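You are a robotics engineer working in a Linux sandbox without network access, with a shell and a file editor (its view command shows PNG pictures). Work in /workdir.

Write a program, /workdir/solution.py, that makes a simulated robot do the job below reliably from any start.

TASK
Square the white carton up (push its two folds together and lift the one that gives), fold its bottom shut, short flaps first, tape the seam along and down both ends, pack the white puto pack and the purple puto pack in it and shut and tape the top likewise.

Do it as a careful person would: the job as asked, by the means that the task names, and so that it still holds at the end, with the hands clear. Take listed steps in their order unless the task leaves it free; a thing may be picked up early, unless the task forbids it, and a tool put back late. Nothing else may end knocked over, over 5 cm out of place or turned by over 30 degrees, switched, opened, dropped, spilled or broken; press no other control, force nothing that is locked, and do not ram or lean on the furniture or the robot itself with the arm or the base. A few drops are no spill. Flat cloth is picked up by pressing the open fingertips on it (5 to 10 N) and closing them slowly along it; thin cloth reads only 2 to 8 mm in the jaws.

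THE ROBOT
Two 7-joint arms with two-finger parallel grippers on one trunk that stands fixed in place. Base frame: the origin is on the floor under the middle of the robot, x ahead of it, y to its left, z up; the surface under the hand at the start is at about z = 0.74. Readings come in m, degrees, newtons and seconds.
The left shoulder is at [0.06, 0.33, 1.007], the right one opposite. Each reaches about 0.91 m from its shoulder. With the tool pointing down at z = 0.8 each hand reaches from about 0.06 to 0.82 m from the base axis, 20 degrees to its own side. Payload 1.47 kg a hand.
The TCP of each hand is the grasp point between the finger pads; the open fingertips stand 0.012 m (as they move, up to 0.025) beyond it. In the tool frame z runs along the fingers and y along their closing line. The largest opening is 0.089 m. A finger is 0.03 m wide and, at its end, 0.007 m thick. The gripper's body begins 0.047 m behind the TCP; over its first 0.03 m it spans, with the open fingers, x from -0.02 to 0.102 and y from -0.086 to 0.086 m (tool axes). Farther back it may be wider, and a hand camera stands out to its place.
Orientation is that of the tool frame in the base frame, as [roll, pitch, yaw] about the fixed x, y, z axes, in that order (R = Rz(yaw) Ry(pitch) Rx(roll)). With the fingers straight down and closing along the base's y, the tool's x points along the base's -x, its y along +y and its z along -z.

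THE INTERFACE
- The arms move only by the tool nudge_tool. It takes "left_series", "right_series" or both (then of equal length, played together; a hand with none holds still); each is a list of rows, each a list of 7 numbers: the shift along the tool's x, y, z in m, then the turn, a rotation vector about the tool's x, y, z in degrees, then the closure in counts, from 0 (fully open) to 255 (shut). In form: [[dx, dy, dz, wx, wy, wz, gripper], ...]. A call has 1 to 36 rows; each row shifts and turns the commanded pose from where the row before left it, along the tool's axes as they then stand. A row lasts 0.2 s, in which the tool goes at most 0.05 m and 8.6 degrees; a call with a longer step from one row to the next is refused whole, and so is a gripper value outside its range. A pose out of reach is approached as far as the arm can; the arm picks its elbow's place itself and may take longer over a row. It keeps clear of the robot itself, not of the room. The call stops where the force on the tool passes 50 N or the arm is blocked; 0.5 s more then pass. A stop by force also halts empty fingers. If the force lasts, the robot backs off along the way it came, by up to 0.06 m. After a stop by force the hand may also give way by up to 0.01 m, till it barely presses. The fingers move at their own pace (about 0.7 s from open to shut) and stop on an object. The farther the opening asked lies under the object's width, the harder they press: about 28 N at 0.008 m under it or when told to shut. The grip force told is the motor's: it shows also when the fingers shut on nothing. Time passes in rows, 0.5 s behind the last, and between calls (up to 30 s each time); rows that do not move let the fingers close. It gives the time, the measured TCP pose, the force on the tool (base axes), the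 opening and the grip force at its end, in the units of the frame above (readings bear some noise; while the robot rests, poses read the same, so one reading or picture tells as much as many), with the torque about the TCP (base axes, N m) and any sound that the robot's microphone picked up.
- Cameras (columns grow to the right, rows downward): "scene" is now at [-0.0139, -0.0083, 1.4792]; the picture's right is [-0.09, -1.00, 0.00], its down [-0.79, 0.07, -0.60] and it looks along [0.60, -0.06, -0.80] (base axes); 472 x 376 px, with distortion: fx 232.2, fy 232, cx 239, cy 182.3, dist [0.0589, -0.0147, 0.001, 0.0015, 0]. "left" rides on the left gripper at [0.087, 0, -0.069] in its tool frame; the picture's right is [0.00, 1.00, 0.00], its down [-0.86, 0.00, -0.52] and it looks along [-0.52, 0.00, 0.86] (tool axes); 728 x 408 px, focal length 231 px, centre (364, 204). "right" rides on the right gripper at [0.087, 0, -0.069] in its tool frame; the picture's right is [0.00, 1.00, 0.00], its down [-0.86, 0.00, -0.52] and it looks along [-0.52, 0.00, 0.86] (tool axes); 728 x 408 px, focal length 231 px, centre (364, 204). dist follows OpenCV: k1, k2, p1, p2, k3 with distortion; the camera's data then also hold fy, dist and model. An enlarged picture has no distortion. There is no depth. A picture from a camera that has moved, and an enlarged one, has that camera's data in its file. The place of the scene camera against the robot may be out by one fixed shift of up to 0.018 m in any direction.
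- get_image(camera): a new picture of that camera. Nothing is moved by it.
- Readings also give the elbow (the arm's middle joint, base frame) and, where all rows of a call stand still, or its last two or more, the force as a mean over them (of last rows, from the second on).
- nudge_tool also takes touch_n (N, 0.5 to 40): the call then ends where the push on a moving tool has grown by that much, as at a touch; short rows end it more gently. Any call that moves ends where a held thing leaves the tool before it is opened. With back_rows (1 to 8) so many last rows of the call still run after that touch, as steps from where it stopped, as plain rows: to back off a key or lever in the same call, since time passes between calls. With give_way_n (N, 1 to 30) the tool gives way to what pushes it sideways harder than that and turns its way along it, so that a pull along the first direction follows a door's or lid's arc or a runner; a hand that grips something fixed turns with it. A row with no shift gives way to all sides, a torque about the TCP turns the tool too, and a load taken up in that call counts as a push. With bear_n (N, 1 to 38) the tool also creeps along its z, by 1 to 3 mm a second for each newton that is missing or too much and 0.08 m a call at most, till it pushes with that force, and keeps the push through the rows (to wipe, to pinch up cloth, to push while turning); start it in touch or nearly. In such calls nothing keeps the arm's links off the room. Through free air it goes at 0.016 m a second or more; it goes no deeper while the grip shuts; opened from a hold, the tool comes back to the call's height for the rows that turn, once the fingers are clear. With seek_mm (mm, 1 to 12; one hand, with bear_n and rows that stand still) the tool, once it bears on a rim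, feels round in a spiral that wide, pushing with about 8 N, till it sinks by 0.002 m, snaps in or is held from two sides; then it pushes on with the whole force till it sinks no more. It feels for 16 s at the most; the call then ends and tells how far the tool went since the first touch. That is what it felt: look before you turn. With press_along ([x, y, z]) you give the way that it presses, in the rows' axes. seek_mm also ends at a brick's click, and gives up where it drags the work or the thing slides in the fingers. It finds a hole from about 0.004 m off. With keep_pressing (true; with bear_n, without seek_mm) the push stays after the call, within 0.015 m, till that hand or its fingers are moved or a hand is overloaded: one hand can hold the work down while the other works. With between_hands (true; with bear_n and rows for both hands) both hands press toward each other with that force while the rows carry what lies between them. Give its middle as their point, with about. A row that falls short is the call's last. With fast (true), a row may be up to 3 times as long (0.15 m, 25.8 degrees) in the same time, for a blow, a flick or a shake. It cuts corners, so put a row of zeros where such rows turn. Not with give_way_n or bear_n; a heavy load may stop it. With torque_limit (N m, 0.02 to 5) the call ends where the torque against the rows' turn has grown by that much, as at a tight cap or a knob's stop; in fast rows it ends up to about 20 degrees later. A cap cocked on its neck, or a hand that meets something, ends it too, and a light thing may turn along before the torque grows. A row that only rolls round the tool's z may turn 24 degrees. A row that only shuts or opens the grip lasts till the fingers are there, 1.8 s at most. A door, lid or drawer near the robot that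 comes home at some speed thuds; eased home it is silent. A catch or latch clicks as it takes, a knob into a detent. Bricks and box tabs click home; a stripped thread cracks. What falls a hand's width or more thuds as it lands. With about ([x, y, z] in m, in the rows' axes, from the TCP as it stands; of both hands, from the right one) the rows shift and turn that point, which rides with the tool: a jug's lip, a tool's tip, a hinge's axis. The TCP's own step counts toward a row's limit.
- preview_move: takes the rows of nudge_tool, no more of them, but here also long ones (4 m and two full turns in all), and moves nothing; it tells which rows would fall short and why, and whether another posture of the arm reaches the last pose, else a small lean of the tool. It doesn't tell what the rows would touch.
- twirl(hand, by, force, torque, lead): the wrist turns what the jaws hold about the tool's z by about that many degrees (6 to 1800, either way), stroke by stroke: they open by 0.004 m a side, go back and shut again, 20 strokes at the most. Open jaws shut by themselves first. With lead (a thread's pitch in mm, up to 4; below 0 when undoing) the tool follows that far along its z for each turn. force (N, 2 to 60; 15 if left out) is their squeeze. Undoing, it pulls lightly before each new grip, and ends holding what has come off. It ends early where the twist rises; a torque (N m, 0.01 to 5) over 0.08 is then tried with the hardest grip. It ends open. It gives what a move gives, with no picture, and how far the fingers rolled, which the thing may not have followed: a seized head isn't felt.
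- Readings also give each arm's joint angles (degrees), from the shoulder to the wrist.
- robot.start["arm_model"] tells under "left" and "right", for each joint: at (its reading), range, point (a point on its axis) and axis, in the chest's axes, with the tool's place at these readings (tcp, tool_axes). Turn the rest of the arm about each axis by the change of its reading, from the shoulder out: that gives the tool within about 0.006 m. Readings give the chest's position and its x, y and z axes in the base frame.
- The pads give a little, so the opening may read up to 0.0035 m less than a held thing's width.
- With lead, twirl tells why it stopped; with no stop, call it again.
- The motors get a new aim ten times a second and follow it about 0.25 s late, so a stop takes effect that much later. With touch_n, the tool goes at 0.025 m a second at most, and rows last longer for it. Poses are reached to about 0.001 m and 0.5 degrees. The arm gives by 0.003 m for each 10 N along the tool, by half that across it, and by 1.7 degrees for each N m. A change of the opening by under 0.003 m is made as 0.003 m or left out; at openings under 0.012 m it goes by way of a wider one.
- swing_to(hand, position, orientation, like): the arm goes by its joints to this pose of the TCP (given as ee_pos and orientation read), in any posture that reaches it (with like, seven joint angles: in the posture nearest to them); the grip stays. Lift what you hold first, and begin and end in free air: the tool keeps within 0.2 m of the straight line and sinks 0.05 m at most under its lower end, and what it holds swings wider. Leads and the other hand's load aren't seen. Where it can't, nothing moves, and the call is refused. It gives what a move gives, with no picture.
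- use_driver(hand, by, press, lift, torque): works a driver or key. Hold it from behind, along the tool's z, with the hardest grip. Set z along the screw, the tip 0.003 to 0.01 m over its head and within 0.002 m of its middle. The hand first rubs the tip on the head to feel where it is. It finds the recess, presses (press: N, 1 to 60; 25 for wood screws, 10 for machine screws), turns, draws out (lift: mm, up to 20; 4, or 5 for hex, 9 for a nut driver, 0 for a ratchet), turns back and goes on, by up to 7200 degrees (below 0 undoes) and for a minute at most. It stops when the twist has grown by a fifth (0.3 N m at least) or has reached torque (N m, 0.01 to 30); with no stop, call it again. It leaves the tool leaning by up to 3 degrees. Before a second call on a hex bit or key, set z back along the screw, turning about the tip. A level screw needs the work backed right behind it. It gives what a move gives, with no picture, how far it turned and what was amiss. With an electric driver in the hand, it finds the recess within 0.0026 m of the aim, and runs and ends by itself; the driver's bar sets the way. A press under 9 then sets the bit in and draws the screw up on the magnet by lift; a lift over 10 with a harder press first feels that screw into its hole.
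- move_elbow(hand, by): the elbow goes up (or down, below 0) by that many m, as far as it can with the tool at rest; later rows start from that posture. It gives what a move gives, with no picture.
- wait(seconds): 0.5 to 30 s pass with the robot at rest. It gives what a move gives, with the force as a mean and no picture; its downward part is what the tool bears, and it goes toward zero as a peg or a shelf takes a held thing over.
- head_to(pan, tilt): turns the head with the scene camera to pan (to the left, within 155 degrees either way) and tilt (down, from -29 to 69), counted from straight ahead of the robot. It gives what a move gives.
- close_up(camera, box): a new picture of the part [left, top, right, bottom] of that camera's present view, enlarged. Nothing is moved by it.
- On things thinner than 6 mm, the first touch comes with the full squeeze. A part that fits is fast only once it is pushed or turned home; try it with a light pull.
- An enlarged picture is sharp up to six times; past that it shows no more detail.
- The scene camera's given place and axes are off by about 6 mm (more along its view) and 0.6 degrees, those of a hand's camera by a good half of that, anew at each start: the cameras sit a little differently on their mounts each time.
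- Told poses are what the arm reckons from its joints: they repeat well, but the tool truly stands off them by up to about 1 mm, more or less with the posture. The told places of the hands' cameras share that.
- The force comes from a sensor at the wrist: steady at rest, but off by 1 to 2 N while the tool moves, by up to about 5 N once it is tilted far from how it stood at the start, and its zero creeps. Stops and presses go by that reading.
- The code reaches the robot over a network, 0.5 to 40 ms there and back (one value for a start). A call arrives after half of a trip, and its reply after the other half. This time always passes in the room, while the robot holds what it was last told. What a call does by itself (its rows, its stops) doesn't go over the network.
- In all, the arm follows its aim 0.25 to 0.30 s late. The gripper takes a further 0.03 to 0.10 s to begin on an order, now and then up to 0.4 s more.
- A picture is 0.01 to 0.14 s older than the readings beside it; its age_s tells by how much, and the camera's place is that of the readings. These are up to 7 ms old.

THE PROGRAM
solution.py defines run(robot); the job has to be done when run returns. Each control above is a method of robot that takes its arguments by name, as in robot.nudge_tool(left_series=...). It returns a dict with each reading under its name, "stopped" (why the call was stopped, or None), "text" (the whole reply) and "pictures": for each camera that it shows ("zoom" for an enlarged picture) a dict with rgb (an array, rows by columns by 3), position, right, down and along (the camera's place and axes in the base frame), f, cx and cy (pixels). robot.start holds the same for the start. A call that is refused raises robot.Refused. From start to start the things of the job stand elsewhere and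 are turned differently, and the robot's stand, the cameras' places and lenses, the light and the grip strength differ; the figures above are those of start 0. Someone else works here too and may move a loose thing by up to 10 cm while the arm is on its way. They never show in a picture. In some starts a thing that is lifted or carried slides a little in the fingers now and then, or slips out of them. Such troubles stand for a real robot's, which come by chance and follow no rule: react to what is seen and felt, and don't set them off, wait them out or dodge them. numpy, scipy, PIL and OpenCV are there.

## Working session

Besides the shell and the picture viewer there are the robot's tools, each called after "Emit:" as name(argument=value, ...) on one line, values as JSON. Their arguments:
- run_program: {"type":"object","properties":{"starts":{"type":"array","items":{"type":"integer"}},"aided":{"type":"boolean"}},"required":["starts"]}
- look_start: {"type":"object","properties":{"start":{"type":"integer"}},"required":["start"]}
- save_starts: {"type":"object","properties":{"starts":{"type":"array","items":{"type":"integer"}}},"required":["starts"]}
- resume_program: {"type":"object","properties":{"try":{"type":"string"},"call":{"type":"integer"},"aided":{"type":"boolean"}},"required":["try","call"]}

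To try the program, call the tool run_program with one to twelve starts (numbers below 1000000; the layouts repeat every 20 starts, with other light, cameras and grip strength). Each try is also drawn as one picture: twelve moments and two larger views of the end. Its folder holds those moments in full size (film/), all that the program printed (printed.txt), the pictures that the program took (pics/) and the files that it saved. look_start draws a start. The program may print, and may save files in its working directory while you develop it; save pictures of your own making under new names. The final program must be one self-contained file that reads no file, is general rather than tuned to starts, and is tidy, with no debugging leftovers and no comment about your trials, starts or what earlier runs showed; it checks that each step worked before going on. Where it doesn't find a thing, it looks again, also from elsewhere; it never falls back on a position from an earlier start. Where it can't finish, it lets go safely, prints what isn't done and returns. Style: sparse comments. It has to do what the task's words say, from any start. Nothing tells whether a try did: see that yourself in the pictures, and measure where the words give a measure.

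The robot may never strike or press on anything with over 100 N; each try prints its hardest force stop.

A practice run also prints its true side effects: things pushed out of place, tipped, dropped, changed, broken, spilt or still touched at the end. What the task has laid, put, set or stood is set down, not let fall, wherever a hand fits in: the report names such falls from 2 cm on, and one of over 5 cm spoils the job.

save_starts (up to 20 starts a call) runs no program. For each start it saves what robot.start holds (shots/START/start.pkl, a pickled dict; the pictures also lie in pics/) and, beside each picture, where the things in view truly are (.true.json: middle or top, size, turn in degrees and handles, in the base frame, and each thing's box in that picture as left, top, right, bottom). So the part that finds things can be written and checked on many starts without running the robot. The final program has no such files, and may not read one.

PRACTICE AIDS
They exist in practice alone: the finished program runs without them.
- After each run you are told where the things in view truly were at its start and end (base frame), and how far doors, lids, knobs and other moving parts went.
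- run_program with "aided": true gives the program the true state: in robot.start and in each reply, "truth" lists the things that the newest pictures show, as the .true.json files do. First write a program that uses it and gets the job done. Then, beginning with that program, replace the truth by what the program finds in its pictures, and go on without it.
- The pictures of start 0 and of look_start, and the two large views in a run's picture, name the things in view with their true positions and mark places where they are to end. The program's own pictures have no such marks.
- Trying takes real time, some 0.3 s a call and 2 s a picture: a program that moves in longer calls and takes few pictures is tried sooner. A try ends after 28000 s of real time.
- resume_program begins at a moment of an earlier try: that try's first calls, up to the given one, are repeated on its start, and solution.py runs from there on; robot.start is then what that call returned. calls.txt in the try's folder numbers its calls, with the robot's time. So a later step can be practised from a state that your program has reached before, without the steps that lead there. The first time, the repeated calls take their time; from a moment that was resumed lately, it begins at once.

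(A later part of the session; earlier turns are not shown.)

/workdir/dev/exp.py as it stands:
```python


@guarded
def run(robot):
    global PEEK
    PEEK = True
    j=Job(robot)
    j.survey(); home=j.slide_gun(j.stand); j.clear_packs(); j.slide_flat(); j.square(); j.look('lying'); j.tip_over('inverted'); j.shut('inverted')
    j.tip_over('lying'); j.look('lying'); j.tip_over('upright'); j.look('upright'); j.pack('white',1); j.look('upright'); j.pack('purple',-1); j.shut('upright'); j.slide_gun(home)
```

View /workdir/dev/m.png

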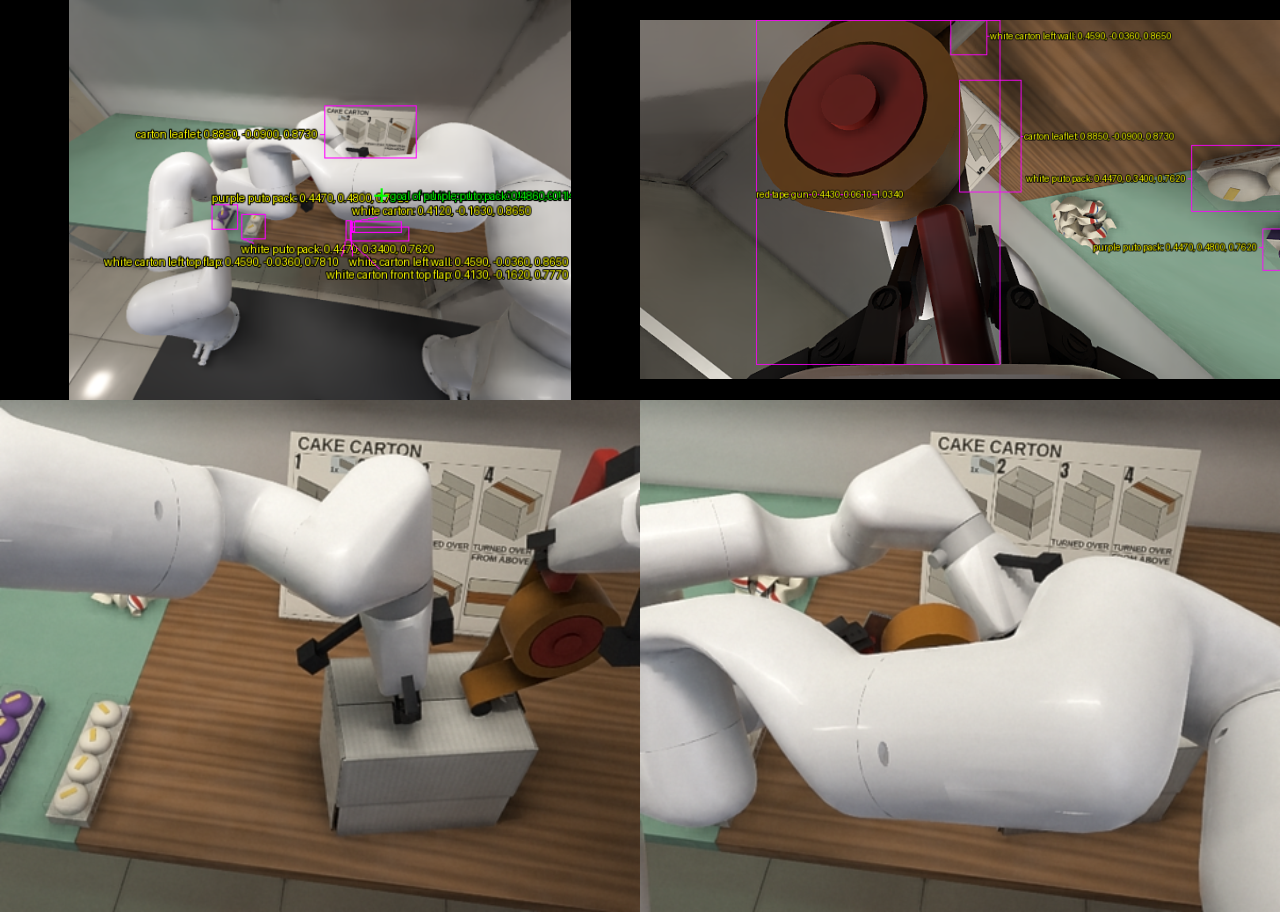

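```bash
cd /workdir; ls dev dev/src; wc -l dev/src/* dev/exp.py
```

```text
dev:
build.sh
cam.py
crop.py
exp.py
fake.py
g.py
g2.py
gunview.py
ik.py
ik2.py
ik3.py
ik4.py
ik5.py
ik6.py
ik7.py
ik8.py
kin.py
l2.sh
last.sh
lay.py
lg.py
lib0.py
lib1.py
log.sh
m.png
m1.png
mont.py
o0.742.png
o0.785.png
ov.py
src
tab.py
tail.py
top.py

dev/src:
a_motion.py
b_truth.py
c_job.py
d_log.py
  253 dev/src/a_motion.py
   58 dev/src/b_truth.py
  381 dev/src/c_job.py
   45 dev/src/d_log.py
    9 dev/exp.py
  746 total
```

```bash
cd /workdir/dev; cat src/a_motion.py; cat src/b_truth.py
```

```text
import itertools

import cv2
import numpy as np
from scipy import ndimage
from scipy.spatial.transform import Rotation

X, Y, Z = np.eye(3)
HANDS = ("left", "right")
SIDE = {"left": 1, "right": -1}
TABLE = 0.74
OPENING = 0.0887
ELBOW_BOUND = -0.54           # the right elbow stays left of this, off the wall
TIP = 0.0245                  # shut fingertips beyond the TCP


class Trouble(Exception):
    """A step did not come out as it should."""


def vec(*a):
    return np.array(a, float)


def unit(a):
    return a / np.linalg.norm(a)


def cos(deg):
    return np.cos(np.radians(deg))


def sin(deg):
    return np.sin(np.radians(deg))


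def turn(axis, deg):
    return Rotation.from_rotvec(unit(axis) * np.radians(deg)).as_matrix()


def heading(deg):
    return vec(cos(deg), sin(deg), 0)


def wrap(deg, period=360):
    return (deg + period / 2) % period - period / 2


def frame(z, x):
    z = unit(z)
    x = unit(x - z * (x @ z))
    return np.column_stack([x, np.cross(z, x), z])


def rotvec(R):
    return Rotation.from_matrix(R).as_rotvec()


def closure(gap):
    return int(round(255 * (1 - gap / OPENING)))


class Arm:
    """Kinematics of one arm, to choose postures that last through a move."""

    def __init__(self, model, chest):
        self.zero = np.radians(model["at"])
        self.limits = np.radians(model["range"])
        self.points = np.array(model["point"]) + chest
        self.axes = np.array([unit(np.array(a, float)) for a in model["axis"]])
        self.tcp = np.array(model["tcp"]) + chest
        self.tool = np.array(model["tool_axes"]).T

    def chain(self, q):
        turns = Rotation.from_rotvec(self.axes * (q - self.zero)[:, None]).as_matrix()
        R, t, points, axes = np.eye(3), np.zeros(3), [], []
        for r, point, axis in zip(turns, self.points, self.axes):
            points.append(R @ point + t)
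            axes.append(R @ axis)
            t, R = t + R @ (point - r @ point), R @ r
        return R @ self.tcp + t, R @ self.tool, np.array(points), np.array(axes)

    def step(self, q, p, R, elbow=Z):
        at, tool, points, axes = self.chain(q)
        J = np.vstack([np.cross(axes, at - points).T, 0.3 * axes.T])
        miss = np.r_[p - at, 0.3 * rotvec(R @ tool.T)]
        size = np.linalg.norm(miss)
        dq = J.T @ np.linalg.solve(J @ J.T + 1e-4 * np.eye(6), miss * min(1, 0.1 / (size + 1e-9)))
        idle = np.linalg.svd(J)[2][-1]
        rise = idle[:3] @ np.cross(axes[:3], points[3] - points[:3]) @ elbow
        return dq, size, idle * np.clip(3 * rise, -0.1, 0.1)

    def solve(self, q, p, R, elbow):
        """A posture near q for the pose, with the elbow drawn that way."""
        for i in range(50):
            dq, miss, drift = self.step(q, p, R, elbow)
            q = np.clip(q + dq + drift * (i < 42), *self.limits.T)
        return q if miss < 0.002 else None

    def room(self, q):
        """Degrees to the nearest joint limit; less with a straight wrist or the elbow near wall or mast."""
        limit = np.degrees(np.minimum(q - self.limits[:, 0], self.limits[:, 1] - q)).min()
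        x, y, _ = self.chain(q)[2][3]
        return min(limit, 8 + abs(np.degrees(q[5])), 500 * (y - ELBOW_BOUND), 500 * (np.hypot(x + 0.08, y) - 0.1))

    def follow(self, q, poses):
        """The posture after these poses, and the least room on the way."""
        p0, R0 = self.chain(q)[:2]
        margin = 90.0
        for p, R, *_ in poses:
            w = rotvec(R @ R0.T)
            n = 1 + int(max(np.linalg.norm(p - p0) / 0.04, np.linalg.norm(w) / 0.15))
            for s in np.arange(1, n + 1) / n:
                for _ in range(3):
                    dq, miss, _ = self.step(q, p0 + s * (p - p0), Rotation.from_rotvec(s * w).as_matrix() @ R0)
                    q = q + dq
                margin = min(margin, self.room(q) if miss < 0.003 else -90)
            if margin < 0:
                break
            p0, R0 = p, R
        return q, margin


class Hands:
    """Moves the tools through poses (position, axes[, closure]) of the base frame."""

    def __init__(self, robot):
        self.robot, self.now = robot, robot.start
        chest = vec(*robot.start["chest position"])
        self.arms = {h: Arm(robot.start["arm_model"][h], chest) for h in HANDS}
        self.aim = {h: self.pose(h) for h in HANDS}
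        self.grip = {h: max(0, closure(self.gap(h))) for h in HANDS}

    def pose(self, h):
        R = Rotation.from_euler("xyz", self.now[h + "_orientation"], degrees=True).as_matrix()
        return vec(*self.now[h + "_ee_pos"]), R

    def force(self, h):
        return vec(*self.now[h + "_wrist_force"])

    def gap(self, h):
        return self.now[h + "_finger_gap"]

    def joints(self, h):
        return np.radians(self.now[h + "_joint angles"])

    def wait(self, seconds):
        self.now = self.robot.wait(seconds=seconds)

    def rows(self, paths, step, twist):
        rows, at = {h: [] for h in paths}, dict(self.aim)
        for stage in zip(*paths.values()):
            legs, n = {}, 1
            for h, (p, R, *grip) in zip(paths, stage):
                self.grip[h] = grip[0] if grip else self.grip[h]
                p0, R0 = at[h]
                legs[h], at[h] = (R0, p - p0, rotvec(R0.T @ R)), (p, R)
                n = max(n, np.linalg.norm(p - p0) / step, np.degrees(np.linalg.norm(legs[h][2])) / twist)
            n = int(np.ceil(n - 1e-6))
            for h, (R0, shift, w) in legs.items():
                for i in range(n):
                    R = R0 @ Rotation.from_rotvec(w * i / n).as_matrix()
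                    rows[h].append([*(R.T @ shift / n).tolist(), *np.degrees(w / n).tolist(), self.grip[h]])
        return rows, at

    def move(self, paths, step=0.03, twist=7.0, touch=None):
        """Plays the hands' paths together. Returns whether a touch of that force ended them."""
        rows, end = self.rows(paths, step, twist)
        began = {h: (self.aim[h][0], np.linalg.norm(self.force(h))) for h in paths}
        count = len(next(iter(rows.values())))
        size = -(-count // -(-count // 36))
        for i in range(0, count, size):
            series = {h + "_series": r[i:i + size] for h, r in rows.items()}
            self.now = self.robot.nudge_tool(**series, **({"touch_n": touch} if touch else {}))
            if self.now["stopped"]:
                break
        stopped = self.now["stopped"]
        short = [h for h in paths if np.linalg.norm(self.pose(h)[0] - end[h][0]) > 0.02]
        self.aim = {**end, **{h: self.pose(h) for h in (paths if stopped or short else ())}}
        if stopped and touch and "as much as was asked" in stopped:
            return True
        if stopped or short:
            raise Trouble(stopped or f"the {short[0]} arm fell short of its aim")
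        for h, (start, load) in began.items():
            if max(load, np.linalg.norm(self.force(h))) < 3:
                self.trim(h, end[h][0] - start)
        return False

    def trim(self, h, way):
        """Rows are relative, so a miss after a long free move shows how the aim is really turned."""
        (p, R), at = self.aim[h], self.pose(h)[0]
        if np.linalg.norm(way) > 0.06 and np.linalg.norm(at - p) > 0.0012:
            self.aim[h] = at, Rotation.from_rotvec(np.cross(way, at - p) / (way @ way + 0.02)).as_matrix() @ R

    def go(self, h, *path, **how):
        return self.move({h: path}, **how)

    def shift(self, shifts, **how):
        return self.move({h: [(self.aim[h][0] + d, self.aim[h][1])] for h, d in shifts.items()}, **how)

    def bear(self, h, way, force, give):
        """Presses on until the tool pushes that way with the force; it gives by about so many mm per N."""
        for _ in range(5):
            lack = force + self.force(h) @ way
            if lack < 1.5:
                return
            self.shift({h: way * lack * give / 1000}, step=0.003)
        raise Trouble(f"the {h} hand finds nothing to bear on")

    def close(self, h, grip):
        self.go(h, (*self.aim[h], grip))

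    def swing(self, h, p, R, q):
        angles = Rotation.from_matrix(R).as_euler("xyz", degrees=True)
        try:
            self.now = self.robot.swing_to(hand=h, position=p.tolist(), orientation=angles.tolist(),
                                           like=np.degrees(q).tolist())
        except self.robot.Refused as why:
            raise Trouble(f"the {h} arm can't swing there: {why}")
        if self.now["stopped"] or np.linalg.norm(self.pose(h)[0] - p) > 0.01:
            self.aim[h] = self.pose(h)
            raise Trouble(self.now["stopped"] or f"the {h} arm's swing fell short")
        self.aim[h] = (p, R)

    def posture(self, h, path):
        """A posture at the path's start, elbow high, from which the arm can follow all of it."""
        arm, best = self.arms[h], (0, None)
        for aside, roll in itertools.product((0, 20, -20, 40, -40), (0, -110, 110)):
            q = arm.solve(np.radians([0, 0, 0, 110, 0, 70, roll]), *path[0][:2], cos(aside) * Z + sin(aside) * Y)
            margin = -90 if q is None else arm.follow(q, path)[1]
            if margin > best[0] + 2:
                best = (margin, q)
            if best[0] > 18:
                break
        if best[1] is None:
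            raise Trouble(f"out of the {h} arm's reach")
        return best

    def travel(self, paths):
        """Goes through free air to the start of each path: straight if the posture stays good."""
        straight = {}
        for h, path in paths.items():
            arm, (margin, q) = self.arms[h], self.posture(h, path)
            reached, room = arm.follow(self.joints(h), path[:1])
            room = min(room, arm.follow(reached, path)[1])
            drop = arm.chain(q)[2][3, 2] - arm.chain(reached)[2][3, 2]
            if room < min(15, margin - 3) or drop > 0.02:
                self.swing(h, *path[0][:2], q)
            p, R, *grip = path[0]
            if not (np.allclose(p, self.aim[h][0]) and np.allclose(R, self.aim[h][1]) and grip in ([], [self.grip[h]])):
                straight[h] = path[:1]
        if straight:
            self.move(straight, step=0.04, twist=8.0)


class Box:
    HEIGHTS = {"lying": 0.078, "inverted": 0.1255, "upright": 0.0515}

    def __init__(self, centre, yaw, stance):
        self.centre, self.yaw, self.stance = vec(centre[0], centre[1], TABLE), yaw, stance
        self.far, self.left = heading(yaw), heading(yaw + 90)
        self.height = self.HEIGHTS[stance]
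        self.top = self.centre + (self.height + 0.05) * Z
        self.face = self.top + 0.0015 * Z


class Eyes:
    def __init__(s, robot, hands):
        s.robot, s.hands, s.T, s.fresh = robot, hands, {}, set()
        s.take(robot.start)
    def take(s, r):
        for t in r.get('truth') or []:
            s.T[t['name']] = t; s.fresh.add(t['name'])
    def shots(s, cams):
        s.fresh = set()
        for c in cams: s.take(s.robot.get_image(camera=c))
    def state(s):
        ab = lambda n: ''.join(w[0] for w in n.split()[2:4])
        c = s.T.get('white carton', {})
        print('     T', ' '.join(f"{ab(n)}={t['now']:.0f}" for n, t in sorted(s.T.items(), key=lambda a: ab(a[0])[::-1])
              if 'now' in t and n in s.fresh and abs(t['now']) > 1.5 and ab(n) != 'bw'), *((c.get('centre'), c.get('yaw'), c.get('tilt')) if 'white carton' in s.fresh else ()))
    def peek(s):
        if PEEK:
            s.fresh = set(); s.take(s.robot.close_up(camera='scene', box=[150, 90, 350, 250])); s.state()
    def P(s, n): return vec(*s.T['white carton ' + n]['centre'])
    def thing(s, n):
        t = s.T[n]; return vec(*t['centre'][:2], TABLE), t['yaw']
    def survey(s):
        s.shots(['scene', 'left', 'right'])
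        a, b = s.P('left wall'), s.P('back wall'); u = unit((b - a) * [1, 1, 0])
        c = a + 0.111 * u; c[2] = TABLE
        return (c, np.degrees(np.arctan2(u[1], u[0]))), {n: s.thing(n + ' puto pack') for n in PACKS}, s.thing('red tape gun')
    def flat(s, old):
        s.shots(['scene', 'left', 'right'])
        a, b = s.P('left wall'), s.P('back wall'); u = unit((b - a) * [1, 1, 0])
        c = a + 0.111 * u; c[2] = TABLE; print('     flat', c, np.degrees(np.arctan2(u[1], u[0])), 'wanted', *old)
        return c, np.degrees(np.arctan2(u[1], u[0]))
    def pack(s, n, old):
        s.shots(['left']); return s.thing(n + ' puto pack')
    def gun(s, old):
        s.shots(['right']); return s.thing('red tape gun')
    def carton(s, old, stance, hands):
        s.shots(list(hands) + ['scene']); s.state()
        a, b = s.P('left wall'), s.P('right wall')
        if not {'white carton left wall', 'white carton right wall'} <= s.fresh: print('STALE')
        d = a - b
        if d[1] < 0: d = -d
        yaw = np.degrees(np.arctan2(d[1], d[0])) - 90
        if stance != 'lying' and 'white carton' in s.fresh: yaw = wrap(s.T['white carton']['yaw'] + 90, 180)
        print('     box', ((a + b) / 2).round(4), round(yaw, 1))
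        return Box((a + b) / 2, yaw, stance)
```

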